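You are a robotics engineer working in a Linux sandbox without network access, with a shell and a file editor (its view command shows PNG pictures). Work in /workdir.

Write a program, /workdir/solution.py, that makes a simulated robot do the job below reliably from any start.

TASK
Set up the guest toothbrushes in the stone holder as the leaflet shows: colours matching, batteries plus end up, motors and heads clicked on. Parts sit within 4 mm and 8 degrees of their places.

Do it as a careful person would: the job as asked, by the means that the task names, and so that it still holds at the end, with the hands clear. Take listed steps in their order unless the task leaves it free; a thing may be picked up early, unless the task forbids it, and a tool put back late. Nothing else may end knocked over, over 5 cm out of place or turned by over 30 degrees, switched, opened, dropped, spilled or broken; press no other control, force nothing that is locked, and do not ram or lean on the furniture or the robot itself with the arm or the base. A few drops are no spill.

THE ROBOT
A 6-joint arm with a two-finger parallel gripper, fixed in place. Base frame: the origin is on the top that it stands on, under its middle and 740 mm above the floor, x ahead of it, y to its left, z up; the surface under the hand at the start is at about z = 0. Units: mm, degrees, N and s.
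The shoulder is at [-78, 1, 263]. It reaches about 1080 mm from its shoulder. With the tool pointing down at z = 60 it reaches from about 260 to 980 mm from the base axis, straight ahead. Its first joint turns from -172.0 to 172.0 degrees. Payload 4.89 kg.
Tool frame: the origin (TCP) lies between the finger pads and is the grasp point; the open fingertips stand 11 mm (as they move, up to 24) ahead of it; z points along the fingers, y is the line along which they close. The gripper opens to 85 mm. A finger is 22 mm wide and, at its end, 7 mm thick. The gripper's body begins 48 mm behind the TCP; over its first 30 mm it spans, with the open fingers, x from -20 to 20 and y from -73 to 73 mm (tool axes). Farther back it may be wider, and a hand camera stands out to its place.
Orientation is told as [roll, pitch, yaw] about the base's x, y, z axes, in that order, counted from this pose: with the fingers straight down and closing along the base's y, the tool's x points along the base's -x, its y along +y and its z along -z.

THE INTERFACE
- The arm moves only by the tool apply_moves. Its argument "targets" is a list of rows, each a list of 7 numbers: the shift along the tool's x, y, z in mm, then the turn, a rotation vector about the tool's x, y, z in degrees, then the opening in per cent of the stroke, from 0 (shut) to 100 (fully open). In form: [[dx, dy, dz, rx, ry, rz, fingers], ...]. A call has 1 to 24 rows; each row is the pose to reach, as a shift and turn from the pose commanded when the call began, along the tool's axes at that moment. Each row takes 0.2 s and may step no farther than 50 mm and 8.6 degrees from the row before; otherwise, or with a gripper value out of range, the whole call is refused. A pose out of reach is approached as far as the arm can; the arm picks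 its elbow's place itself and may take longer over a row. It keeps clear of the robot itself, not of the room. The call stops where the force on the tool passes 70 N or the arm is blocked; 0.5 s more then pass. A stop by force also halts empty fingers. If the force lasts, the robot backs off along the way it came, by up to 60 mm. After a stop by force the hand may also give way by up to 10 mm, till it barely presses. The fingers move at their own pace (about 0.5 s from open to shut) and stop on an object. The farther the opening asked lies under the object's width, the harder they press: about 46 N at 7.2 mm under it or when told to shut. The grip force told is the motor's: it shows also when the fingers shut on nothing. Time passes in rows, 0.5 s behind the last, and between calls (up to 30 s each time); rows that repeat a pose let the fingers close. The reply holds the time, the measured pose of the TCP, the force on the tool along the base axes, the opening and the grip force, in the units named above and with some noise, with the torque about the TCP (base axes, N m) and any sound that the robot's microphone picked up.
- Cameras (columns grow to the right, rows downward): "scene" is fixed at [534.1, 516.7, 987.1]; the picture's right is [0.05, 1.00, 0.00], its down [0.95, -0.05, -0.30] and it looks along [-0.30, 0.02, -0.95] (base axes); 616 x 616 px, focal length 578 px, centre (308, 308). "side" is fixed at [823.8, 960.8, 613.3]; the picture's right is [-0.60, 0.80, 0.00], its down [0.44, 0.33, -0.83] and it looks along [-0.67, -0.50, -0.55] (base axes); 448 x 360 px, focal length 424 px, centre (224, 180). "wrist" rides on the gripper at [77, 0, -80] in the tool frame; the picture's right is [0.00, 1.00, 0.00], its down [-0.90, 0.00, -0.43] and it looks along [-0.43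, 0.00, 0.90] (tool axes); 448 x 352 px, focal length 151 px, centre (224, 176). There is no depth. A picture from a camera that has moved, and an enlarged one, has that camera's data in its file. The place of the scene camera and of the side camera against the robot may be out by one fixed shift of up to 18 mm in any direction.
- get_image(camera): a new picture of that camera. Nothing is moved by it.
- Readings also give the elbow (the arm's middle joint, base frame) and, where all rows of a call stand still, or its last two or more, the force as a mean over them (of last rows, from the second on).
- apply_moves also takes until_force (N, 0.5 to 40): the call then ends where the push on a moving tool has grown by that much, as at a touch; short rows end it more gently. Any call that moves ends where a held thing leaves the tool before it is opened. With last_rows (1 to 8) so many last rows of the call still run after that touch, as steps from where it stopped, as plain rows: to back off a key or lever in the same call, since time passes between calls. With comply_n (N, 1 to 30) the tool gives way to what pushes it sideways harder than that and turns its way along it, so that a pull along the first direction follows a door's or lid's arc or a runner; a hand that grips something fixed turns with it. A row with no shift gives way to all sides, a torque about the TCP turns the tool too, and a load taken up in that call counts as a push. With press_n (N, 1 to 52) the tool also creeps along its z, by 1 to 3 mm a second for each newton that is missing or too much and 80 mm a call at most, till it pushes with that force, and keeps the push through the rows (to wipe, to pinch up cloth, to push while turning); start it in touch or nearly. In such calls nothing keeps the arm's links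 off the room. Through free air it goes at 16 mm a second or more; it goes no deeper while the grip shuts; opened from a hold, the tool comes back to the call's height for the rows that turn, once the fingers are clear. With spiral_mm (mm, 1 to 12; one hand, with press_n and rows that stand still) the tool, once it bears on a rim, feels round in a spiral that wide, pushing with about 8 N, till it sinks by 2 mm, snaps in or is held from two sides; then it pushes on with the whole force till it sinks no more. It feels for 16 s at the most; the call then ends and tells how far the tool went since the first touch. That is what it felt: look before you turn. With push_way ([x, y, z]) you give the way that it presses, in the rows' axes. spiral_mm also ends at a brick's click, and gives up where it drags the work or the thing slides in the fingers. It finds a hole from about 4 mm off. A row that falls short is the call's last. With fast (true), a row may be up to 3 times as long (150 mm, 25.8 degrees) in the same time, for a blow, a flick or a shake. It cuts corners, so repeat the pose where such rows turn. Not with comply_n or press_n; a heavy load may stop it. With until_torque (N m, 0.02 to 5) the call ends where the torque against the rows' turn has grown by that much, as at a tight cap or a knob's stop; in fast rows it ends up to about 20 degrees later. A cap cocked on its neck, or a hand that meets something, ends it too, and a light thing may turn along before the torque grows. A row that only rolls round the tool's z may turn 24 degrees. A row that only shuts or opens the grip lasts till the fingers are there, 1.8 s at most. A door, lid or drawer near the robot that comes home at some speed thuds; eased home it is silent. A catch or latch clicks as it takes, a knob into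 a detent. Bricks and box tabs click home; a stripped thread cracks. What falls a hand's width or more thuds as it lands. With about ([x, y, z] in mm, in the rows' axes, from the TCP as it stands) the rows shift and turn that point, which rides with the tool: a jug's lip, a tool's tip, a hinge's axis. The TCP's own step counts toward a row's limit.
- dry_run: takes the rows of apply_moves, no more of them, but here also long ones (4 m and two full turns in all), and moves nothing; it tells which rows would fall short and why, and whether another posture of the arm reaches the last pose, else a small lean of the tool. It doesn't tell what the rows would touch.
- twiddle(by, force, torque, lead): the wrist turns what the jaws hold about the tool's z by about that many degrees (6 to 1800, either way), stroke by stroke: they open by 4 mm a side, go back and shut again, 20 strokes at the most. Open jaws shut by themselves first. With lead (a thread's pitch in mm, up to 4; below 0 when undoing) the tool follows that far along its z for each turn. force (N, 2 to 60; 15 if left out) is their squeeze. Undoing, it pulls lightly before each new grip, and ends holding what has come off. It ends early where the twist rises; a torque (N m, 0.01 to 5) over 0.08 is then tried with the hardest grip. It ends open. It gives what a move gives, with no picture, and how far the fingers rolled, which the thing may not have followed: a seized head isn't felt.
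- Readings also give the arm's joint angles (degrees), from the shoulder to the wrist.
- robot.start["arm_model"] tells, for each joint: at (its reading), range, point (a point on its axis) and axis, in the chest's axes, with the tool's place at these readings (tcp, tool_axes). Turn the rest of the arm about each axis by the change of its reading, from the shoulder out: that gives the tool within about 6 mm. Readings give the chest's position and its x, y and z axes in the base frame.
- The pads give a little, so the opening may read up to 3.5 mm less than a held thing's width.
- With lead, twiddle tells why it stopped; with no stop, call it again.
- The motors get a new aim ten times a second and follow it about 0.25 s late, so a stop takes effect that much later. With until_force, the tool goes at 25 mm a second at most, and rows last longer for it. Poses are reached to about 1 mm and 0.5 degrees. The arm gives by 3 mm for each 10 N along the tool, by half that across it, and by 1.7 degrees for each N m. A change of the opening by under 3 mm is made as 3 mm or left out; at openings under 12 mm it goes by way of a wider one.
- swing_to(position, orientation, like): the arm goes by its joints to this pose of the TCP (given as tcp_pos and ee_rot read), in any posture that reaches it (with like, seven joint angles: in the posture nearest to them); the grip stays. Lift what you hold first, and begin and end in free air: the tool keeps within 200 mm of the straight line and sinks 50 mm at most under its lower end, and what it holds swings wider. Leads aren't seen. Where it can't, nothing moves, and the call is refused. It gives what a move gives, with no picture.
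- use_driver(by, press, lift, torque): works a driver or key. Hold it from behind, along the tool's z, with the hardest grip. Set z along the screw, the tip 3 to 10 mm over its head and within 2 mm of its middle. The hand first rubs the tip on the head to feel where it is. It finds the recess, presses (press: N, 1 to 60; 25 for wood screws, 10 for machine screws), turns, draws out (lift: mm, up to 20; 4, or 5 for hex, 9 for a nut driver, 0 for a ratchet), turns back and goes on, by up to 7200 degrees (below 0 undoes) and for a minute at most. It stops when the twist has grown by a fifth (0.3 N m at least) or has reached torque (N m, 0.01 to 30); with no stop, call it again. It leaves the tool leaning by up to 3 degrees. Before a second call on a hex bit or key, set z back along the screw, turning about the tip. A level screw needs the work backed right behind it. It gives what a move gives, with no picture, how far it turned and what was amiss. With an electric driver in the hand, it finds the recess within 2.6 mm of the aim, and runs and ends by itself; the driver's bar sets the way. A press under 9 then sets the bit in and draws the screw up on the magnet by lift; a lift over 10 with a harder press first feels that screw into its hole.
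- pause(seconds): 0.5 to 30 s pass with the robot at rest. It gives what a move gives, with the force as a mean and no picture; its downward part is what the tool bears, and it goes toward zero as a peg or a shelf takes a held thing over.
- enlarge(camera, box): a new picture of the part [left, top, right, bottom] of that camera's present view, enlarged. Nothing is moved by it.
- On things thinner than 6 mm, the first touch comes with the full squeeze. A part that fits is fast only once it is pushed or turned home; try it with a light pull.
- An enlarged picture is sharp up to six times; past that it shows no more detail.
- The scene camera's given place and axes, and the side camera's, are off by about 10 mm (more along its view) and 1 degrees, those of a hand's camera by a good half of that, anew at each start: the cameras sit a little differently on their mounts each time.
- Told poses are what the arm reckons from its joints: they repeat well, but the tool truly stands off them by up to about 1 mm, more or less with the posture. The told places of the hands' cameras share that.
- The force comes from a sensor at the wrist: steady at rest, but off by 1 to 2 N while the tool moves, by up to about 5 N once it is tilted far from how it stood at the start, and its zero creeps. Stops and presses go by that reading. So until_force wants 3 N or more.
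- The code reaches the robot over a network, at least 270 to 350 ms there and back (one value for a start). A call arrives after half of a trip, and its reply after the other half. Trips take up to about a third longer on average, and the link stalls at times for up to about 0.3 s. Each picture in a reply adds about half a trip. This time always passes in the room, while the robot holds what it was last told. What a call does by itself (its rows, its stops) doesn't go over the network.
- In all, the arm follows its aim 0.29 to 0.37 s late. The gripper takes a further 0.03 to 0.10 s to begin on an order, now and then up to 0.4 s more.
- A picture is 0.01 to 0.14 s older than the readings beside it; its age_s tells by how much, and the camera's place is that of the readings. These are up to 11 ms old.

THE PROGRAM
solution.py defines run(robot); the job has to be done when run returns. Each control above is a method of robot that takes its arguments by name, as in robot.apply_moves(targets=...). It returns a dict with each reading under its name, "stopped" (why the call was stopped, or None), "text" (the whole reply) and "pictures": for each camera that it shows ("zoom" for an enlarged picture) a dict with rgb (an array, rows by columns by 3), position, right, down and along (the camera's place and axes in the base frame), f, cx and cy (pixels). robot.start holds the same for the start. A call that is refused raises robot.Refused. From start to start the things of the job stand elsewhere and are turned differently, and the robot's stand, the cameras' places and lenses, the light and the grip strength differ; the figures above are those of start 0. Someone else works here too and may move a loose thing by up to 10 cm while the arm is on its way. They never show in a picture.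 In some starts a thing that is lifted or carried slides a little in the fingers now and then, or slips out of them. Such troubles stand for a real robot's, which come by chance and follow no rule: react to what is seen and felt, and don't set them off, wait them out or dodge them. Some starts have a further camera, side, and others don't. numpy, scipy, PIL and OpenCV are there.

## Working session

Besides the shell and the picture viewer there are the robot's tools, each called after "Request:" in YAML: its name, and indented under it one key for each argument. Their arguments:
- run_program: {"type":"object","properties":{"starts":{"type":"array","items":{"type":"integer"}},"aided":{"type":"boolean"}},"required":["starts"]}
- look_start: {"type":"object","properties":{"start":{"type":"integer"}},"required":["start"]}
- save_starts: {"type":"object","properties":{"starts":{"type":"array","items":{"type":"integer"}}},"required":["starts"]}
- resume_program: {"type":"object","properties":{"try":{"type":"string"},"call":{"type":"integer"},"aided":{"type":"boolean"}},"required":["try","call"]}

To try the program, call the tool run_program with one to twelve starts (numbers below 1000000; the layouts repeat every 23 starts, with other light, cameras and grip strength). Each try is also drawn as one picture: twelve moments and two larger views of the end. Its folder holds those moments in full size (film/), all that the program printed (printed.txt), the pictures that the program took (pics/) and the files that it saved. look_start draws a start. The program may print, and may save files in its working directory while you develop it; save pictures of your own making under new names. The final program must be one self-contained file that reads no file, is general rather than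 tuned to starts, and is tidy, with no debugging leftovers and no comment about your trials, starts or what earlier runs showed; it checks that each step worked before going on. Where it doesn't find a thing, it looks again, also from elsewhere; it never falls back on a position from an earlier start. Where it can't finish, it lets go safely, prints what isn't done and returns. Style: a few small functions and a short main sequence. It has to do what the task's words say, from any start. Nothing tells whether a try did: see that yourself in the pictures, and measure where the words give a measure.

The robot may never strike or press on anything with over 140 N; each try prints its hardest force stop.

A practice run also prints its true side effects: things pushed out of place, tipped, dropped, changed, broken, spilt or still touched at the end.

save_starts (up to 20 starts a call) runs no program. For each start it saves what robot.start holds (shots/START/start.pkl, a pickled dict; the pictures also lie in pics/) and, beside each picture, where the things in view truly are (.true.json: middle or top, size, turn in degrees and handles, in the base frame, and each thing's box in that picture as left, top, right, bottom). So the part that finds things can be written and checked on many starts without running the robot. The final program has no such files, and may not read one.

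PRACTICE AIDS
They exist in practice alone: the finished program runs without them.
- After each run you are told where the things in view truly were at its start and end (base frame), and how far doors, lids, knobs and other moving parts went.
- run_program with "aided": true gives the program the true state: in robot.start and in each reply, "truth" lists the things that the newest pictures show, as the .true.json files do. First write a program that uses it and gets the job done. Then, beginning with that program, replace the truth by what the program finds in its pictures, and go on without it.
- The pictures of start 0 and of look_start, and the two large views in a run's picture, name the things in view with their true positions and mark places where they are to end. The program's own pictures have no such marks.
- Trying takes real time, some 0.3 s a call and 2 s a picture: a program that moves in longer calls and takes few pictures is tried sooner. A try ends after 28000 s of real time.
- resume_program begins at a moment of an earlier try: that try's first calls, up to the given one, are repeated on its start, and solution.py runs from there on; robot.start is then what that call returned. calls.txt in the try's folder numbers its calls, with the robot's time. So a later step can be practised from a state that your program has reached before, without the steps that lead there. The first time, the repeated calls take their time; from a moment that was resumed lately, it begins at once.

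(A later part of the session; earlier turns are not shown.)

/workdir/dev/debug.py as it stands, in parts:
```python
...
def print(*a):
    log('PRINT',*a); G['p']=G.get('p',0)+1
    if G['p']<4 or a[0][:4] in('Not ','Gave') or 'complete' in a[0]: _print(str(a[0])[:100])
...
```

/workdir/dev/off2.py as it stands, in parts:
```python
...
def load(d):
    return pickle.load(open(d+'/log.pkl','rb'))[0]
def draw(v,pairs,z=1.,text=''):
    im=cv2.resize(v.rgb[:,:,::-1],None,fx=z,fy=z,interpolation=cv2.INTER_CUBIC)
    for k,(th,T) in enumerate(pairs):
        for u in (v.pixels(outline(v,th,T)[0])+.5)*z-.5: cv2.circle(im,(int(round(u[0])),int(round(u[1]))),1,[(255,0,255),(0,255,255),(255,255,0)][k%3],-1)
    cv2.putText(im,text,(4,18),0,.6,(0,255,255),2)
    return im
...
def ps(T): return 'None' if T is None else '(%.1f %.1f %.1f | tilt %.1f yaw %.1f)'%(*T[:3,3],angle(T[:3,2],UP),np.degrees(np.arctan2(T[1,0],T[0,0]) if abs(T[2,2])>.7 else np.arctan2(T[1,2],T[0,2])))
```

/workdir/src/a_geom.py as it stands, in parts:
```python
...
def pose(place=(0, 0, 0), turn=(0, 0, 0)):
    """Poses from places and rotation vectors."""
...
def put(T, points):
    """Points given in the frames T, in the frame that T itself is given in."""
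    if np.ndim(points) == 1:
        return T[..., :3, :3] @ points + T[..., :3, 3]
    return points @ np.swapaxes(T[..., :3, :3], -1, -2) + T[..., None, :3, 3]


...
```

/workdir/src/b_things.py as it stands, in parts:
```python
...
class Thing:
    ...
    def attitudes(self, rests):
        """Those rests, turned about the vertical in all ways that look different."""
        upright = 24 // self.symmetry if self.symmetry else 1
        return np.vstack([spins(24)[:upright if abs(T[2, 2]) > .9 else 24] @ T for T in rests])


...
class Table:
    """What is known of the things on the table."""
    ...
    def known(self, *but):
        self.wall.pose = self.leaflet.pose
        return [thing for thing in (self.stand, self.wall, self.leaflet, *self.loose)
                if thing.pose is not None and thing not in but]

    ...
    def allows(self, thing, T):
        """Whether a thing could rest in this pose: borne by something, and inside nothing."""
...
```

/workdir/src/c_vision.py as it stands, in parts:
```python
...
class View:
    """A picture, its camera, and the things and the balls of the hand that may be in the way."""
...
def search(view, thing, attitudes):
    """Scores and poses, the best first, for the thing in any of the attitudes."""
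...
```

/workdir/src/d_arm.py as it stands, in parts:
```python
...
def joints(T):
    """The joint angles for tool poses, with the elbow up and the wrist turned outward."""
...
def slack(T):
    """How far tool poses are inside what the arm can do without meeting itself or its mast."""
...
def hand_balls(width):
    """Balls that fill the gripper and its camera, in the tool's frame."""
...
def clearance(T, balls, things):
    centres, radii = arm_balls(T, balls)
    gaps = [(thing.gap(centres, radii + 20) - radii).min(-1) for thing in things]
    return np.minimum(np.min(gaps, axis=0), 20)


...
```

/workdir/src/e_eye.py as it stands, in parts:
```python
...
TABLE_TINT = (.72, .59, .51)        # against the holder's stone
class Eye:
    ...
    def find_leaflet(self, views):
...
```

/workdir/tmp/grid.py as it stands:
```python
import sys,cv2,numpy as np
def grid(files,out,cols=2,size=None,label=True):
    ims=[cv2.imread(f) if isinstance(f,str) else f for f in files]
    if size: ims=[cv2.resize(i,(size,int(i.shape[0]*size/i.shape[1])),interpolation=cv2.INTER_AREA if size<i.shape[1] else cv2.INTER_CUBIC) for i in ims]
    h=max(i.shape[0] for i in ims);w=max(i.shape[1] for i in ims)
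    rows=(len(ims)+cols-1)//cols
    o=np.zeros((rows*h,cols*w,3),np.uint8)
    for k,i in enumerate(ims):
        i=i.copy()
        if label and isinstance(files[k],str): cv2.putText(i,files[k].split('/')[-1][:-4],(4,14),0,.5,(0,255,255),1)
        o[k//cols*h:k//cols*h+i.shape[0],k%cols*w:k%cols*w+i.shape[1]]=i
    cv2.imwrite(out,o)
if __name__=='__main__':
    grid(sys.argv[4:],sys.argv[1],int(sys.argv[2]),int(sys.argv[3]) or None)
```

View /workdir/tmp/a.png

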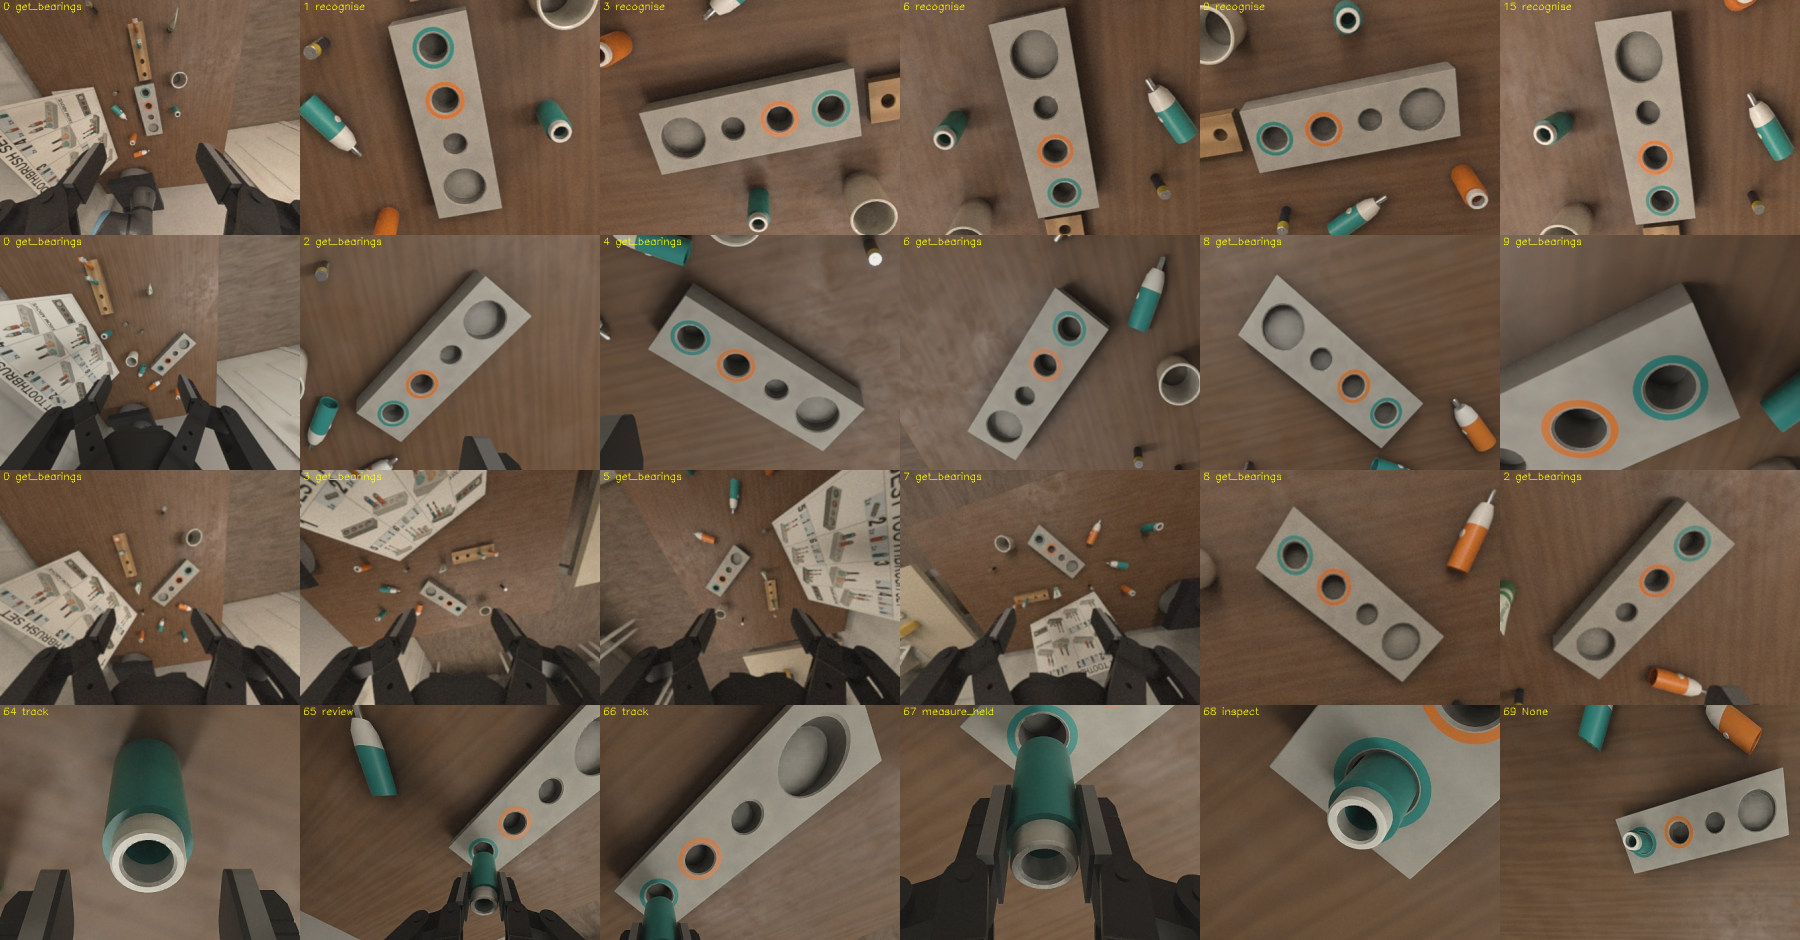

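```bash
cd /workdir && cat >> dev/off2.py <<'EOF'
def raw(L,i,tb,mount=None,stone=None):
    l=dict(L[i]); l['rgb']=cv2.imdecode(l['rgb'],1)
    b=hand_balls(l['width']); b=b[norm(b[:,:3]-(84,0,-96),axis=1)>45]; b[:,:3]=put(l['tool'],b[:,:3])
    return View(l,pose() if mount is None else mount,np.median(l['rgb'][:200],axis=(0,1))/TABLE_TINT if stone is None else stone,tb.known(),b)
EOF
cat > dev/p1.py <<'EOF'
exec(open('dev/off2.py').read())
ims=[]
for s,i in ((4,1),(4,3),(4,6),(2,1)):
    L=load(f'runs/017_start{s}'); tb=Table(); v=raw(L,i,tb); H=tb.holder
    F=search(v,H,H.attitudes([pose()]))
    print(s,i,[('%.2f'%sc,ps(T),tb.allows(H,T)) for sc,T in F[:3]],[('%.2f'%f[2]) for f in L[i]['fits']])
    ims.append(draw(v,[(H,F[0][1])]+[(H,f[1]) for f in L[i]['fits'][:1]]))
    ims.append(np.uint8(np.array([(60,80,120),(100,170,210),(255,255,255),(150,150,0),(0,120,255),(0,255,255),(0,180,0),(80,0,0)])[v.hues.argmax(0)]))
L=load('runs/017_start2'); print([(i,'%.2f'%l['fits'][-1][2],l['mount'][:3,3].round(1),ps(l['poses'].get('leaflet'))) for i,l in enumerate(L) if l['fits'] and l['tag']=='get_bearings' and i<27])
L=load('runs/017_start16'); print(ps(L[-1]['fits'][-1][1]),L[-1]['mount'][:3,3])
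class E(Eye):
    def __init__(s,L): s.table=Table(); s.mount=L[8]['mount']; s.table.holder.pose=L[8]['poses']['holder']
e=E(L); vs=[raw(L,i,e.table,L[i]['mount'],L[i]['stone']) for i in (0,3,5,7)]; e.find_leaflet(vs); print(ps(e.table.leaflet.pose), joints(L[8]['tool']),slack(L[8]['tool']),[(t.name,clearance(L[8]['tool'],hand_balls(85),[t])) for t in e.table.known()])
grid(ims,'tmp/a.png',4)
EOF
python3 dev/p1.py
```

```text
4 1 [('0.76', '(227.6 482.3 0.0 | tilt 0.0 yaw -90.0)', np.True_), ('0.73', '(228.3 483.7 0.0 | tilt 0.0 yaw -90.0)', np.True_), ('0.70', '(229.6 477.5 0.0 | tilt 0.0 yaw -90.0)', np.True_)] ['0.42', '0.42', '0.41', '0.42', '0.41', '0.41', '0.31', '0.30']
4 3 [('0.70', '(226.9 482.9 0.0 | tilt 0.0 yaw -90.0)', np.True_), ('0.68', '(226.3 484.8 0.0 | tilt 0.0 yaw -90.0)', np.True_), ('0.67', '(222.7 482.9 0.0 | tilt 0.0 yaw -90.0)', np.True_)] ['0.50', '0.50', '0.50', '0.51', '0.47', '0.38', '0.40', '0.39']
4 6 [('0.68', '(218.9 478.9 0.0 | tilt 0.0 yaw -90.0)', np.True_), ('0.68', '(218.6 477.4 0.0 | tilt 0.0 yaw -90.0)', np.True_), ('0.67', '(219.1 478.9 0.0 | tilt 0.0 yaw -90.0)', np.True_)] ['0.40', '0.41', '0.40', '0.40', '0.41', '0.40', '0.26', '0.30']
2 1 [('0.63', '(345.3 412.7 0.0 | tilt 0.0 yaw 30.0)', np.True_), ('0.62', '(343.2 415.8 0.0 | tilt 0.0 yaw 30.0)', np.True_), ('0.62', '(346.4 419.9 0.0 | tilt 0.0 yaw 30.0)', np.True_)] ['0.63', '0.63', '0.63', '0.63', '0.63', '0.63', '0.63', '0.48']
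[(2, '0.82', array([0., 0., 0.]), 'None'), (4, '0.51', array([ -1.2,   4.1, -12.3]), 'None'), (6, '0.46', array([ -3.1,   6.2, -11.8]), 'None'), (8, '0.38', array([ -3.7,   7.8, -10.4]), 'None'), (12, '0.24', array([ -4.1,   8. , -10.4]), '(53.1 576.5 0.0 | tilt 0.0 yaw 92.7)'), (15, '0.92', array([-5.4,  2.1, -8.9]), '(53.1 576.5 0.0 | tilt 0.0 yaw 92.7)'), (17, '0.51', array([ -5.5,   3.3, -11.4]), '(53.1 576.5 0.0 | tilt 0.0 yaw 92.7)'), (19, '0.38', array([ -6.6,   2.6, -11.4]), '(53.1 576.5 0.0 | tilt 0.0 yaw 92.7)'), (21, '0.31', array([ -6.2,   4.2, -11. ]), '(53.1 576.5 0.0 | tilt 0.0 yaw 92.7)'), (25, '0.28', array([ -8. ,   3.4, -10.5]), '(51.2 581.3 -0.0 | tilt 0.0 yaw 93.4)')]
(325.3 643.5 -0.0 | tilt 0.0 yaw -135.5) [-4.22 -0.2   1.72]
(20.5 662.1 0.0 | tilt 0.0 yaw 114.7) [  59.     30.66   58.86   89.26   89.89 -112.8 ] 45.66272583113094 [("robot's foot", np.float64(20.0)), ('space behind the leaflet', np.float64(-88.50395664747333)), ('leaflet', np.float64(20.0)), ('holder', np.float64(20.0))]
```

View /workdir/tmp/a.png

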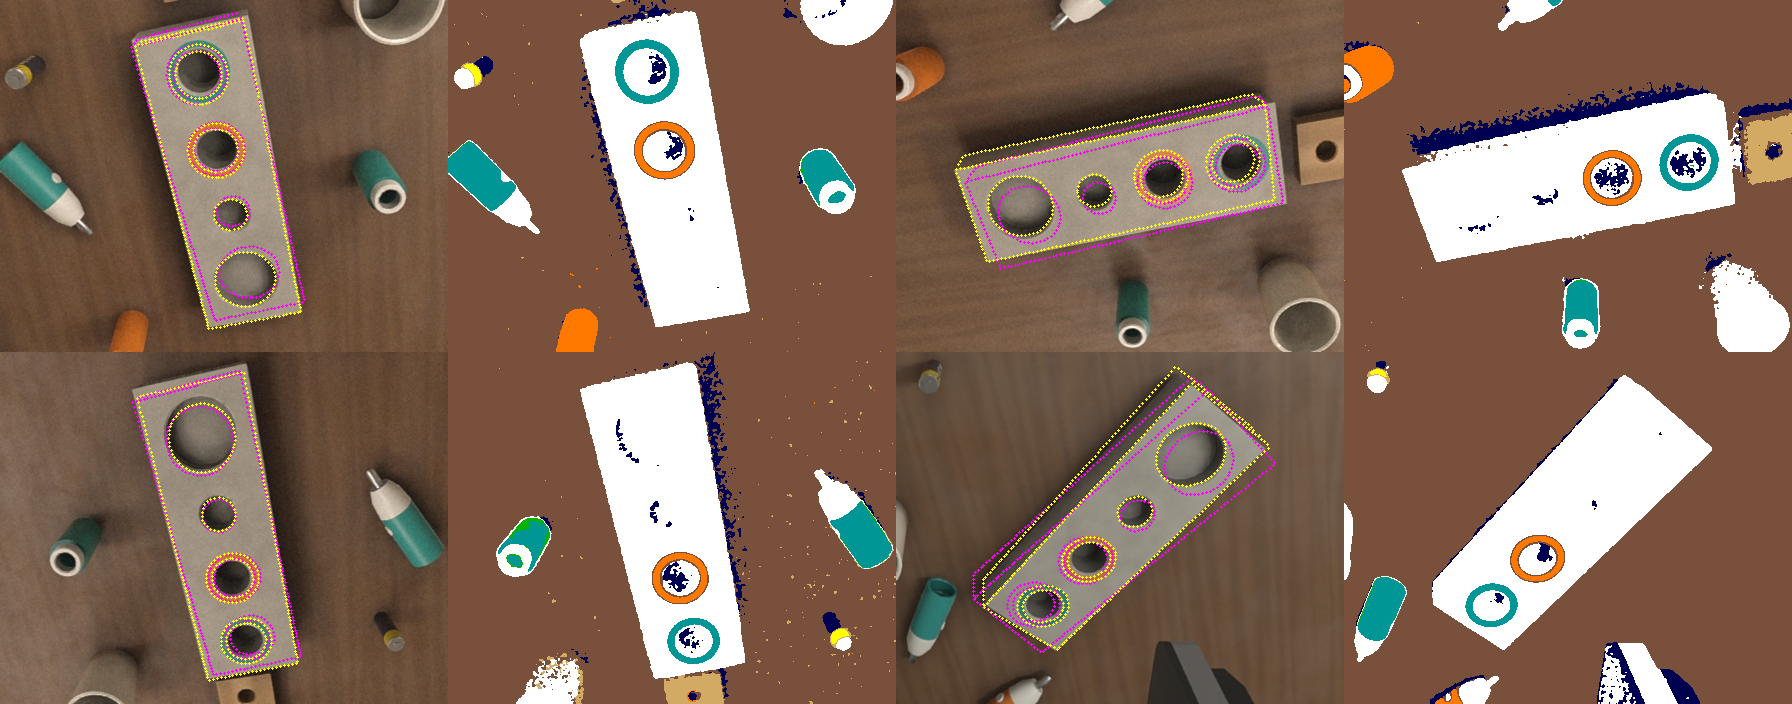

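```bash
cd /workdir && ls && wc -l src/*.py dev/*.py && cat src/a_geom.py src/b_things.py
```

```text
dev
pics
runs
shots
solution.py
src
start0
tmp
    97 src/a_geom.py
   184 src/b_things.py
   262 src/c_vision.py
   230 src/d_arm.py
   233 src/e_eye.py
   265 src/f_job.py
    82 dev/collect.py
    60 dev/debug.py
    23 dev/dims1.py
    22 dev/dims2.py
    22 dev/dry.py
    18 dev/e1.py
    23 dev/e2.py
    25 dev/e3.py
    11 dev/e4.py
    15 dev/e5.py
    24 dev/e6.py
    16 dev/e7.py
    13 dev/ecommon.py
     8 dev/ed.py
    21 dev/kin.py
    50 dev/lib0.py
    17 dev/o1.py
    25 dev/o2.py
    20 dev/o3.py
    18 dev/o4.py
     8 dev/o5.py
    17 dev/o6.py
    31 dev/o7.py
    27 dev/o8.py
    38 dev/off.py
    28 dev/off2.py
    14 dev/p1.py
    67 dev/p2.py
    11 dev/p3.py
    73 dev/vis0.py
  2098 total
"""Sets up the guest toothbrushes in the stone holder as the leaflet shows.

Each thing is a model of coloured convex pieces. It is found by its colours and measured by its
edges, and the same model keeps the hand clear of it. Poses are 4 x 4 arrays; units are mm,
degrees and N.
"""
from dataclasses import dataclass, field
from itertools import product

import cv2
import numpy as np
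from numpy.linalg import inv, norm
from scipy.spatial.transform import Rotation


class Trouble(Exception):
    """A step did not work out, and may be tried again."""


class Missing(Exception):
    """A thing is nowhere to be seen."""


# ------------------------------------------------------------------------------------ geometry

UP, FRONT = np.array([0., 0., 1.]), np.array([0., -1., 0.])


def pose(place=(0, 0, 0), turn=(0, 0, 0)):
    """Poses from places and rotation vectors."""
    place, turn = np.broadcast_arrays(place, turn)
    T = np.tile(np.eye(4), place.shape[:-1] + (1, 1))
    turns = Rotation.from_rotvec(np.radians(turn).reshape(-1, 3))
    T[..., :3, :3] = turns.as_matrix().reshape(turn.shape + (3,))
    T[..., :3, 3] = place
    return T


def turn_of(T):
    return Rotation.from_matrix(T[..., :3, :3].copy()).as_rotvec(degrees=True)


def put(T, points):
    """Points given in the frames T, in the frame that T itself is given in."""
    if np.ndim(points) == 1:
        return T[..., :3, :3] @ points + T[..., :3, 3]
    return points @ np.swapaxes(T[..., :3, :3], -1, -2) + T[..., None, :3, 3]


def raised(T, by):
    return pose(np.multiply.outer(by, UP)) @ T


def unit(v):
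    return v / np.maximum(norm(v, axis=-1, keepdims=True), 1e-9)


def dot(a, b):
    return np.sum(a * b, axis=-1)


def angle(a, b):
    return np.degrees(np.arccos(np.clip(dot(unit(a), unit(b)), -1, 1)))


def upright(T, z):
    """The pose stood level, with its foot at this height."""
    return pose((*T[:2, 3], z), UP * np.degrees(np.arctan2(T[1, 0], T[0, 0])))


def nearest(poses, T):
    """Of the poses, the one that is turned most like T."""
    return poses[norm(turn_of(inv(poses) @ T), axis=1).argmin()]


def circle(z, r, ry=None, x=0, count=48):
    a = np.linspace(0, 2 * np.pi, count, endpoint=False)
    return np.c_[x + r * np.cos(a), (ry or r) * np.sin(a), np.full(count, z)]


def lathe(*circles):
    return np.vstack([circle(*c) for c in circles])


def box(x, y, z):
    return np.array(list(product(x, y, z)), float)


def spins(count):
    """Even turns about z."""
    return pose(turn=np.outer(np.arange(count) * 360 / count, UP))


DOWN = pose(turn=(0, 180, 0))
FACETS = np.vstack([UP, -UP] + [circle(np.sin(a), np.cos(a), count=16) for a in (0, -.8, .52, 1)])


# ---------------------------------------------------------------------------------- the things

@dataclass
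class Grip:
    """A way to hold a part: the pads meet its axis at this height."""
    height: float
    width: float
    turns: tuple = tuple(range(0, 360, 15))  # about the part's axis; at 0 the jaws close along y
    least_lean: float = 0                    # of the tool against that axis
    squeeze: float = 10                      # how much narrower than width the jaws are told to go
    taper: float = 0                         # how much thinner the part gets with each mm of height


@dataclass(eq=False)
class Thing:
    """Its frame has z up from the foot and the front toward -y. A piece is (colour, corners), or
    (colour, corners, facing) for a mark on the piece before it."""
    name: str
    pieces: list
    symmetry: int = 1      # how many turns about z look alike; 0 if it is round
    base: object = None    # the thing that takes it
    seat: tuple = ()       # where its foot belongs, in the holder's frame
    entry: float = 0       # how far it slides into that seat
    grips: tuple = ()
    clicks: bool = False
    button: object = None
    usual: object = field(default_factory=pose)  # how it rests before it is handled
    pose: object = None    # None while it is not known
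    last_place: object = None
    pressed: bool = False  # till it clicked, or harder than a click takes
    done: bool = False

    def __post_init__(self):
        self.corners = np.vstack([piece[1] for piece in self.pieces])
        low, high = self.corners.min(0), self.corners.max(0)
        self.middle, self.size = (low + high) / 2, high - low
        self.extents = [(piece[1] @ FACETS.T).max(0) for piece in self.pieces]

    @property
    def centre(self):
        return put(self.pose, self.middle)

    def lose(self):
        self.last_place, self.pose, self.done = self.centre, None, False

    def bounds(self, T, margin):
        return put(T, self.middle + box(*[(-1, 1)] * 3) * (self.size / 2 + margin))

    def gap(self, points, within=np.inf):
        """The distance of points from it; rough where it exceeds within."""
        points = put(inv(self.pose), points)
        gap = norm(np.maximum(abs(points - self.middle) - self.size / 2, 0), axis=-1)
        near = gap < within
        spans = points[near] @ FACETS.T
        gap[near] = np.min([(spans - extent).max(1) for extent in self.extents], axis=0)
        return gap

    def lying(self):
        """The ways in which it can lie on its side."""
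        rolls = spins(4)[:4 // self.symmetry if self.symmetry and self.button is None else 1]
        return pose((0, 0, self.extents[0][2]), (0, 90, 0)) @ rolls

    def attitudes(self, rests):
        """Those rests, turned about the vertical in all ways that look different."""
        upright = 24 // self.symmetry if self.symmetry else 1
        return np.vstack([spins(24)[:upright if abs(T[2, 2]) > .9 else 24] @ T for T in rests])


def holder_model():
    slab = box((-120, 120), (-40, 40), (0, 38))
    marks = (('teal', -90, 21.5, 38), ('hole', -90, 17, 38), ('orange', -32, 21.5, 38),
             ('hole', -32, 17, 38), ('hole', 22, 13.25, 36.6), ('hole', 81, 25.1, 36.6))
    return Thing('holder', [('stone', slab), ('white', slab[1::2], UP)]
                 + [(colour, circle(z, r, x=x), UP) for colour, x, r, z in marks])


def brush_models(colour, x, holder):
    handle = Thing(colour + ' handle', [
        (colour, lathe((0, 12.8), (1.5, 13.9), (58.2, 14.05))),
        ('white', lathe((58.2, 11.25), (67.3, 11.25))), ('hole', circle(67.3, 7.5), UP),
    ], 0, holder, (x, 0, 8), 30, (Grip(47, 28),))
    battery = Thing('battery for the ' + handle.name, [
        ('navy', lathe((0, 6.5), (.7, 6.9), (36.5, 6.95))), ('steel', circle(0, 6.4), -UP),
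        ('yellow', lathe((36.5, 7.1), (48.1, 7.1))), ('steel', lathe((48.1, 6.9), (49, 6.4)), UP),
    ], 0, handle, (x, 0, 38), 38, (Grip(45, 14),))
    button = put(pose((0, -13, 38), (90, 0, 0)), lathe((0, 4.5), (2, 4.5)))
    beside_button = (50, 60, 75, 90, 105, 120, 130, 230, 240, 255, 270, 285, 300, 310)
    motor = Thing(colour + ' motor', [
        (colour, lathe((0, 14.05), (24, 14.1), (50, 13.5))), ('white', button, FRONT),
        ('white', lathe((50, 13.55), (64.6, 12), (74, 7.9))),
        ('steel', lathe((74, 3.05), (88.5, 3.05), (90, 2.2))),
    ], 1, handle, (x, 0, 66), 10, (Grip(45, 28, beside_button), Grip(20, 28, least_lean=40)),
        clicks=True, button=button.mean(0) + FRONT, usual=pose((0, 0, 14), (0, 90, 0)))
    head = Thing(colour + ' head', [
        (colour, lathe((0, 7.1), (18, 7.1), (42, 3.4))), (colour, lathe((42, 3.4), (54, 3))),
        (colour, box((-4.9, 4.9), (-2.6, 2.3), (54, 74))),
        ('white', box((-4.1, 4.1), (-11.9, -2.6), (55.2, 73.2)), FRONT),
    ], 1, motor, (x, 0, 140), 16, (Grip(63, 11, (90, 270)), Grip(17, 14.4, least_lean=50)),
        clicks=True, usual=pose((0, 0, 20)))
    return handle, battery, motor, head


def part_models(holder):
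    """The parts in the order of the leaflet."""
    tube = Thing('toothpaste', [
        ('green', lathe((0, 11.6), (1, 12.65), (20, 12.65))),
        ('white', lathe((21.4, 10.1), (24, 11.6), (33.6, 12.05, 10.3))),
        ('green', lathe((33.6, 12.05, 10.3), (44.1, 13, 8.35))),
        ('white', lathe((44.1, 13, 8.35), (97.2, 17, .8))),
    ], 2, holder, (22, 0, 22), 16, (Grip(73, 11.5, (0, 180), 0, 6, .285), Grip(30, 25, (90, 270), 40, 4)))
    cup = Thing('cup', [
        ('white', lathe((0, 23.2), (75, 27.1))),
        ('rim', circle(75, 27.1), UP), ('hole', circle(75, 24), UP),
    ], 0, holder, (81, 0, 22), 16, (Grip(62, 54, squeeze=4),))
    brushes = brush_models('teal', -90, holder), brush_models('orange', -32, holder)
    return [part for step in zip(*brushes) for part in step] + [tube, cup]


class Table:
    """What is known of the things on the table."""

    def __init__(self):
        sheet = put(pose(turn=(-30, 0, 0)), box((-210, 210), (0, 1), (0, 305)))
        board = box((-90, 90), (-25, 25), (0, 20))
        self.holder = holder_model()
        self.block = Thing('peg block', [('board', board), ('wood', board[1::2], UP)], 2)
        self.leaflet = Thing('leaflet', [('paper', sheet)])
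        self.wall = Thing('space behind the leaflet', [('', box((-600, 600), (230, 600), (0, 1500)))])
        self.stand = Thing("robot's foot", [('', box((-140, 160), (-130, 130), (0, 100))),
                                            ('', lathe((0, 80, 80, 60), (340, 80, 80, 60)))], pose=pose())
        self.parts = part_models(self.holder)
        self.loose = [self.holder, self.block, *self.parts]
        self.ground = []  # places that are known to be on the table

    def known(self, *but):
        self.wall.pose = self.leaflet.pose
        return [thing for thing in (self.stand, self.wall, self.leaflet, *self.loose)
                if thing.pose is not None and thing not in but]

    def enter(self, thing, T):
        """Notes where a thing was found."""
        standing = not thing.grips or T[2, 2] > .999 and abs(T[2, 3]) < 2.5
        thing.pose = upright(T, 0) if standing else T
        self.ground.append(thing.centre[:2])
        for part in self.parts:
            if thing is self.holder and part.done:
                part.pose = thing.pose @ pose(part.seat)

    def seats(self, part):
        """The poses in which a part is in its place."""
        T = self.holder.pose @ pose(part.seat)
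        if part.base is not self.holder:
            T[:2, 3] = put(part.base.pose, part.base.size * UP)[:2]
        return T @ spins(part.symmetry or 24)

    def rests(self, thing, unusual):
        """How a thing may be resting, but for its place and its turn about the vertical."""
        if not (unusual and thing.grips):
            return [thing.usual]
        ways = np.array([pose(), pose(thing.size * UP, (180, 0, 0)), *thing.lying()])
        return [raised(T, z) for T in ways for z in (0, self.block.size[2], self.holder.size[2])]

    def allows(self, thing, T):
        """Whether a thing could rest in this pose: borne by something, and inside nothing."""
        others, centre = self.known(thing), put(T, thing.middle)
        below = np.r_[centre[:2], put(T, thing.corners)[:, 2].min() - 8]
        if not thing.grips:
            others = [other for other in others if not other.grips]
        gaps = np.min([other.gap(np.array([centre, below])) for other in others], axis=0)
        return gaps[0] > min(thing.size.min() / 2 - 3, 10) and (below[2] < 0 or gaps[1] < 5)

    def free_spot(self, part):
        """A roomy place within easy reach, for setting a part down."""
        hull = cv2.convexHull(np.float32(self.ground))
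        spots = box(range(-800, 900, 20), range(-800, 800, 20), (10,))
        inside = np.array([cv2.pointPolygonTest(hull, spot[:2], True) for spot in spots])
        spots, inside = spots[inside > 0], inside[inside > 0]
        room = np.min([thing.gap(spots) for thing in self.known(part)], axis=0)
        stretch = np.maximum(abs(norm((spots - SHOULDER)[:, :2], axis=1) - 560) - 120, 0)
        merit = (np.minimum(room, 90) + np.minimum(inside, 40) / 4 - stretch / 3
                 - norm(spots - part.centre, axis=1) / 25)
        return spots[merit.argmax()] * (1, 1, 0)
```

```bash
cd /workdir && cat src/c_vision.py
```

```text
# -------------------------------------------------------------------------------------- vision

# For each hue: warmth, greenness and log brightness against the holder's stone, in hundredths,
# then their spreads. Further rows are for the same hue in sheen or shadow.
PALETTE = {
    'table': [(12.5, -2.4, -65, 1.7, .8, 20), (7.5, -2.3, -38, 2, .7, 16)],
    'wood': [(14.2, .8, -28, 1.8, 1, 22)],
    'white': [(0, -.2, 0, 1.5, .9, 25), (2, 0, -35, 2.8, 1.5, 35)],
    'teal': [(-20, 20, -50, 4, 4, 30), (-9, 10, -20, 4, 4, 35)],
    'orange': [(36, -5.5, -45, 4.5, 2.5, 30), (23, -4, -5, 3.5, 1.5, 18)],
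    'yellow': [(31, 18, -55, 4.5, 4.5, 25)],
    'green': [(1, 22, -85, 3, 6, 30)],
    'navy': [(2.5, -4, -127, 3.9, 1.5, 20)],
}
SHADES = {'board': 'wood', **dict.fromkeys(('stone', 'steel', 'paper', 'rim', 'hole'), 'white')}


def hue_of(colour):
    return list(PALETTE).index(SHADES.get(colour, colour))


def features(rgb, stone):
    r, g, b = np.moveaxis(rgb / np.float32(stone) + .03, -1, 0)
    total = r + g + b
    return np.dstack([(r - b) / total, (2 * g - r - b) / total, np.log(total / 3)])


def classify(rgb, stone):
    """For each hue of the palette, how likely each pixel has it."""
    seen = features(rgb, stone)
    odds = [sum((1 + np.sum(((seen - row[:3]) / row[3:]) ** 2, -1) / 8) ** -5 / row[3:].prod()
                for row in np.float32(rows) / 100) for rows in PALETTE.values()]
    return odds / np.sum(odds, axis=0)


def sample(image, pixels):
    return cv2.remap(image, np.float32(pixels), None, cv2.INTER_LINEAR, None, cv2.BORDER_REPLICATE)


def covered(points, cameras, things):
    """Which points the things hide from the cameras."""
    marks = points[..., None, :] + unit(cameras - points)[..., None, :] * np.geomspace(
        [2], [250], 50)
    return np.any([(thing.gap(marks, 1) < -.3).any(-1) for thing in things], axis=0)


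class View:
    """A picture, its camera, and the things and the balls of the hand that may be in the way."""

    def __init__(self, picture, mount, stone, things, balls):
        self.rgb, self.f, self.things, self.balls = picture['rgb'], picture['f'], things, balls
        self.size = np.array(self.rgb.shape[1::-1])
        self.centre = np.array([picture['cx'], picture['cy']]) - .5
        axes = np.array([picture['right'], picture['down'], picture['along']]).T
        self.told = pose(picture['position'], turn_of(axes))
        self.pose = self.told @ mount
        smooth = cv2.GaussianBlur(np.float32(self.rgb), (0, 0), .9)
        self.lab = cv2.cvtColor(smooth / 255, cv2.COLOR_RGB2Lab)
        self.hues = classify(smooth, stone)

    @property
    def place(self):
        return self.pose[:3, 3]

    def pixels(self, points):
        local = (points - self.place) @ self.pose[:3, :3]
        return local[..., :2] / np.maximum(local[..., 2:], 10) * self.f + self.centre

    def rays(self, pixels):
        return np.insert((pixels - self.centre) / self.f, 2, 1, axis=-1) @ self.pose[:3, :3].T

    def on_level(self, pixels, z):
        rays = self.rays(pixels)
        return self.place + rays * (z - self.place[2]) / np.minimum(rays[..., 2:], -.01)

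    def scale(self, point):
        """Pixels per mm at a point."""
        return self.f / max((point - self.place) @ self.pose[:3, 2], 10)

    def holds(self, pixels):
        return np.all((pixels > 4) & (pixels < self.size - 5), axis=-1)

    def shows(self, points, thing):
        """Which points of a thing are in sight."""
        others = [other for other in self.things if other is not thing and other.pose is not None]
        sights, balls = points - self.place, self.balls[:, :3] - self.place
        along = np.clip(unit(sights) @ balls.T, 0, norm(sights, axis=1, keepdims=True))
        misses = norm(unit(sights)[:, None] * along[..., None] - balls, axis=2) > self.balls[:, 3]
        return self.holds(self.pixels(points)) & misses.all(1) & ~covered(points, self.place, others)


def silhouettes(view, thing, T):
    """Colour and outer corners (in the base frame) of each piece, from the back to the front."""
    camera, layers = put(inv(T), view.place), []
    for index, (colour, corners, *facing) in enumerate(thing.pieces):
        sight = camera - corners.mean(0)
        if not facing:
            depth = norm(sight)
        ahead = index * np.sign(sight @ facing[0]) if facing else 0
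        corners = put(T, corners)
        hull = cv2.convexHull(np.float32(view.pixels(corners)), returnPoints=False)[:, 0]
        layers.append(((-depth, ahead), colour, corners[hull]))
    return [layer[1:] for layer in sorted(layers, key=lambda layer: layer[0])]


def paint(shapes, size):
    """A picture that holds the number of the topmost shape, counted from 1."""
    image = np.zeros(size[::-1], np.uint8)
    for number, shape in enumerate(shapes, 1):
        cv2.fillConvexPoly(image, np.int32(np.round(shape * 16)), number, shift=4)
    return image


def outline(view, thing, T):
    """Points on the visible edges, their outward normals in the picture, and the hues inside."""
    colours, hulls = zip(*silhouettes(view, thing, T))
    top = paint([view.pixels(hull) for hull in hulls], view.size)
    names, edges = np.array(('',) + colours), []
    for number, hull in enumerate(hulls, 1):
        loop = np.vstack([hull, hull[:1]])
        sides = np.diff(view.pixels(loop), axis=0)
        run = np.r_[0, np.cumsum(norm(sides, axis=1))]
        stops = np.arange(2, run[-1], max(4, run[-1] / 200))
        points = np.stack([np.interp(stops, run, column) for column in loop.T], -1)
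        normals = unit(sides[np.searchsorted(run, stops) - 1, ::-1] * (1, -1))
        inner, outer = (top[tuple(np.int32(np.clip(
            view.pixels(points) + side * normals + .5, 0, view.size - 1)).T[::-1])]
            for side in (-1.5, 2))
        keep = (inner == number) & (outer < number) & (names[outer] != names[number])
        edges.append((points[keep], normals[keep], np.full(keep.sum(), hue_of(names[number]))))
    points, normals, hues = (np.concatenate(column) for column in zip(*edges))
    shown = view.shows(points, thing)
    return points[shown], normals[shown], hues[shown]


def edge_offsets(view, pixels, normals, hues, reach):
    """How far along each normal the likeliest edge lies, and how sure that is (0 to 1)."""
    steps = np.arange(-int(2 * reach) - 5, int(2 * reach) + 6) / 2
    lines, rows = pixels[:, None] + normals[:, None] * steps[:, None], np.arange(len(pixels))
    lab = sample(view.lab, lines)
    hue = np.array([sample(layer, lines) for layer in view.hues])[hues, rows]
    slope = norm(lab[:, 6:-2] - lab[:, 2:-6], axis=2)
    before, here, after = slope[:, :-2], slope[:, 1:-1], slope[:, 2:]
    inside, outside = hue[:, 1:-9], hue[:, 9:-1]
    merit = here / (here + 6) * (.3 + inside * (1 - .4 * outside)) * (here >= before) * (here >= after)
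    best = rows, np.argmax(merit * np.exp(-.5 * (steps[5:-5] / reach) ** 2), axis=1)
    between = .25 * (after - before)[best] / np.maximum((2 * here - before - after)[best], 1e-3)
    return steps[5:-5][best[1]] + np.clip(between, -.25, .25), np.minimum(merit[best] * 2, 1)


def misfit(view, thing, T, reach):
    """Edge points, the ways across them, the edges' distances in mm, and their sureness."""
    points, normals, hues = outline(view, thing, T)
    if len(points) == 0:
        return points, points, np.zeros(0), np.zeros(0)
    pixels, reach = view.pixels(points), np.clip(reach * view.scale(put(T, thing.middle)), 2, 40)
    offsets, sure = edge_offsets(view, pixels, normals, hues, reach)
    found = pixels + normals * offsets[:, None]
    across = unit(np.cross(view.rays(found), view.rays(found + normals[:, ::-1] * (1, -1))))
    return points, across, dot(view.place - points, across), sure


def levers(frame, points, across):
    """How the points go across their edges as the frame shifts and turns."""
    turning = np.radians(np.cross(points - frame[:3, 3], across))
    return np.c_[across @ frame[:3, :3], turning @ frame[:3, :3]]


def fit(views, thing, guess, play, frame=None, reach=4, mount_play=(0,) * 6):
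    """Brings the model onto the edges; returns its pose and the share of edges that agree.

    play is how far it may be off in shift and turn, about the frame given (level axes through its
    centre, if none is). With mount_play, the cameras are corrected too."""
    frame = pose(put(guess, thing.middle)) if frame is None else frame
    cameras, play, x, T = [view.pose for view in views], np.r_[play, mount_play], np.zeros(12), guess
    for reach in np.geomspace(reach, 1, 4):
        found = [misfit(view, thing, T, reach) for view in views]
        J = np.vstack([np.c_[levers(frame, *edges[:2]), -levers(view.pose, *edges[:2])]
                       for view, edges in zip(views, found)]) * play
        off, sure = (np.concatenate([edges[k] for edges in found]) for k in (2, 3))
        if len(off) < 12:
            return guess, 0
        goal = off + J @ x
        for spread in np.geomspace(reach / 2, reach / 6, 5):
            weighted = J.T * sure / (1 + (off / spread) ** 2) * 600 / len(off)
            x = np.linalg.solve(weighted @ J + np.eye(12), weighted @ goal)
            off = goal - J @ x
        shift, turn, camera_shift, camera_turn = (x * play).reshape(4, 3)
        T = frame @ pose(shift, turn) @ inv(frame) @ guess
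        for view, camera in zip(views, cameras):
            view.pose = camera @ pose(camera_shift, camera_turn)
    blur = .4 + .8 / views[0].scale(put(T, thing.middle))
    return T, np.mean(sure * np.exp(-(off / blur) ** 2))


def match(view, thing, T, slide):
    """Slides the painted model over the picture's hues; returns the best score and that pose."""
    centre = put(T, thing.middle)
    colours, hulls = zip(*silhouettes(view, thing, T))
    shrink = min(1, 40 / thing.size.max() / view.scale(centre))
    margin = int(min(slide * view.scale(centre) * shrink, 60)) + 1
    shapes = [np.clip(view.pixels(hull), -view.size, 2 * view.size) * shrink for hull in hulls]
    corner = np.vstack(shapes).min(0) - 4
    size = np.int32(np.vstack(shapes).max(0) - corner) + 5
    painted = np.array([-1, *map(hue_of, colours)])[paint([s - corner for s in shapes], size)]
    crop, scores, total = np.c_[np.eye(2) * shrink, margin - corner], 0, 0
    for hue in np.unique(painted)[1:]:
        inside = np.float32(painted == hue)
        around = cv2.dilate(inside, np.ones((7, 7))) - inside
        seen = cv2.warpAffine(view.hues[hue], crop, size + 2 * margin)
        pattern, weight = inside / inside.sum() - around / around.sum(), inside.sum() ** .5
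        scores, total = scores + weight * cv2.matchTemplate(seen, pattern, cv2.TM_CCORR), total + weight
    _, score, _, where = cv2.minMaxLoc(scores / total)
    pixel = view.pixels(centre) + (np.array(where) - margin) / shrink
    return score, pose(view.on_level(pixel, centre[2]) - centre) @ T


def search(view, thing, attitudes):
    """Scores and poses, the best first, for the thing in any of the attitudes."""
    pixels = np.argwhere(view.hues[hue_of(thing.pieces[0][0])] > .6)[::3, ::-1]
    places, cell = view.on_level(pixels, 25), max(50, thing.size.max() / 3)
    near = norm(places - SHOULDER, axis=1) < 1200
    _, groups, counts = np.unique(np.round(places[near] / cell) @ (1, 1000, 0),
                                  return_inverse=True, return_counts=True)
    found = []
    for group in np.flatnonzero(counts > 2):
        seed = pixels[near][groups == group].mean(0)
        for attitude in attitudes:
            centre = put(attitude, thing.middle)
            T = pose(view.on_level(seed, centre[2]) - centre) @ attitude
            found.append(match(view, thing, T, cell * .7))
    found = [match(view, thing, T, cell / 4) for _, T in sorted(found, key=lambda f: -f[0])[:30]]
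    return sorted(found, key=lambda f: -f[0])


def turn_to_button(views, part, T):
    """The pose turned about its axis to where the button is seen; None if it isn't."""
    options = T @ spins(72)
    spots = part.button + box((-2.5, 0, 2.5), (0,), (-2, 2, -9, 8))
    scores = np.zeros(len(options))
    for view in views:
        pixels, places = view.pixels(put(options, spots)), put(options, part.button)
        white, body = (sample(view.hues[hue_of(colour)], pixels).reshape(-1, 3, 4)
                       for colour in ('white', part.pieces[0][0]))
        facing = dot(options[:, :3, :3] @ FRONT, unit(view.place - places)) * view.shows(places, part)
        scores += white[..., :2].mean((1, 2)) * body[..., 2:].mean((1, 2)) * facing * (facing > .25)
    return options[scores.argmax()] if scores.max() > .2 else None


def leaflet_guesses(view, leaflet):
    """Poses in which a straight border of a white patch is the leaflet's lower edge."""
    white, half = np.uint8(view.hues[hue_of('white')] > .5), leaflet.size[0] / 2
    for border in cv2.findContours(white, cv2.RETR_LIST, cv2.CHAIN_APPROX_NONE)[0]:
        pixels = cv2.approxPolyDP(border, 3, True)[:, 0]
        for ends in zip(pixels, np.roll(pixels, -1, axis=0)):
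            a, b = view.on_level(np.array(ends), 0)
            if norm(ends[1] - ends[0]) > 25 and norm(b - a) < 3 * half and norm(a - view.place) < 1000:
                turn = UP * np.degrees(np.arctan2(*(b - a)[1::-1]))
                yield pose(a, turn) @ pose((half, 0, 0))
                yield pose(b, turn) @ pose((-half, 0, 0))
```

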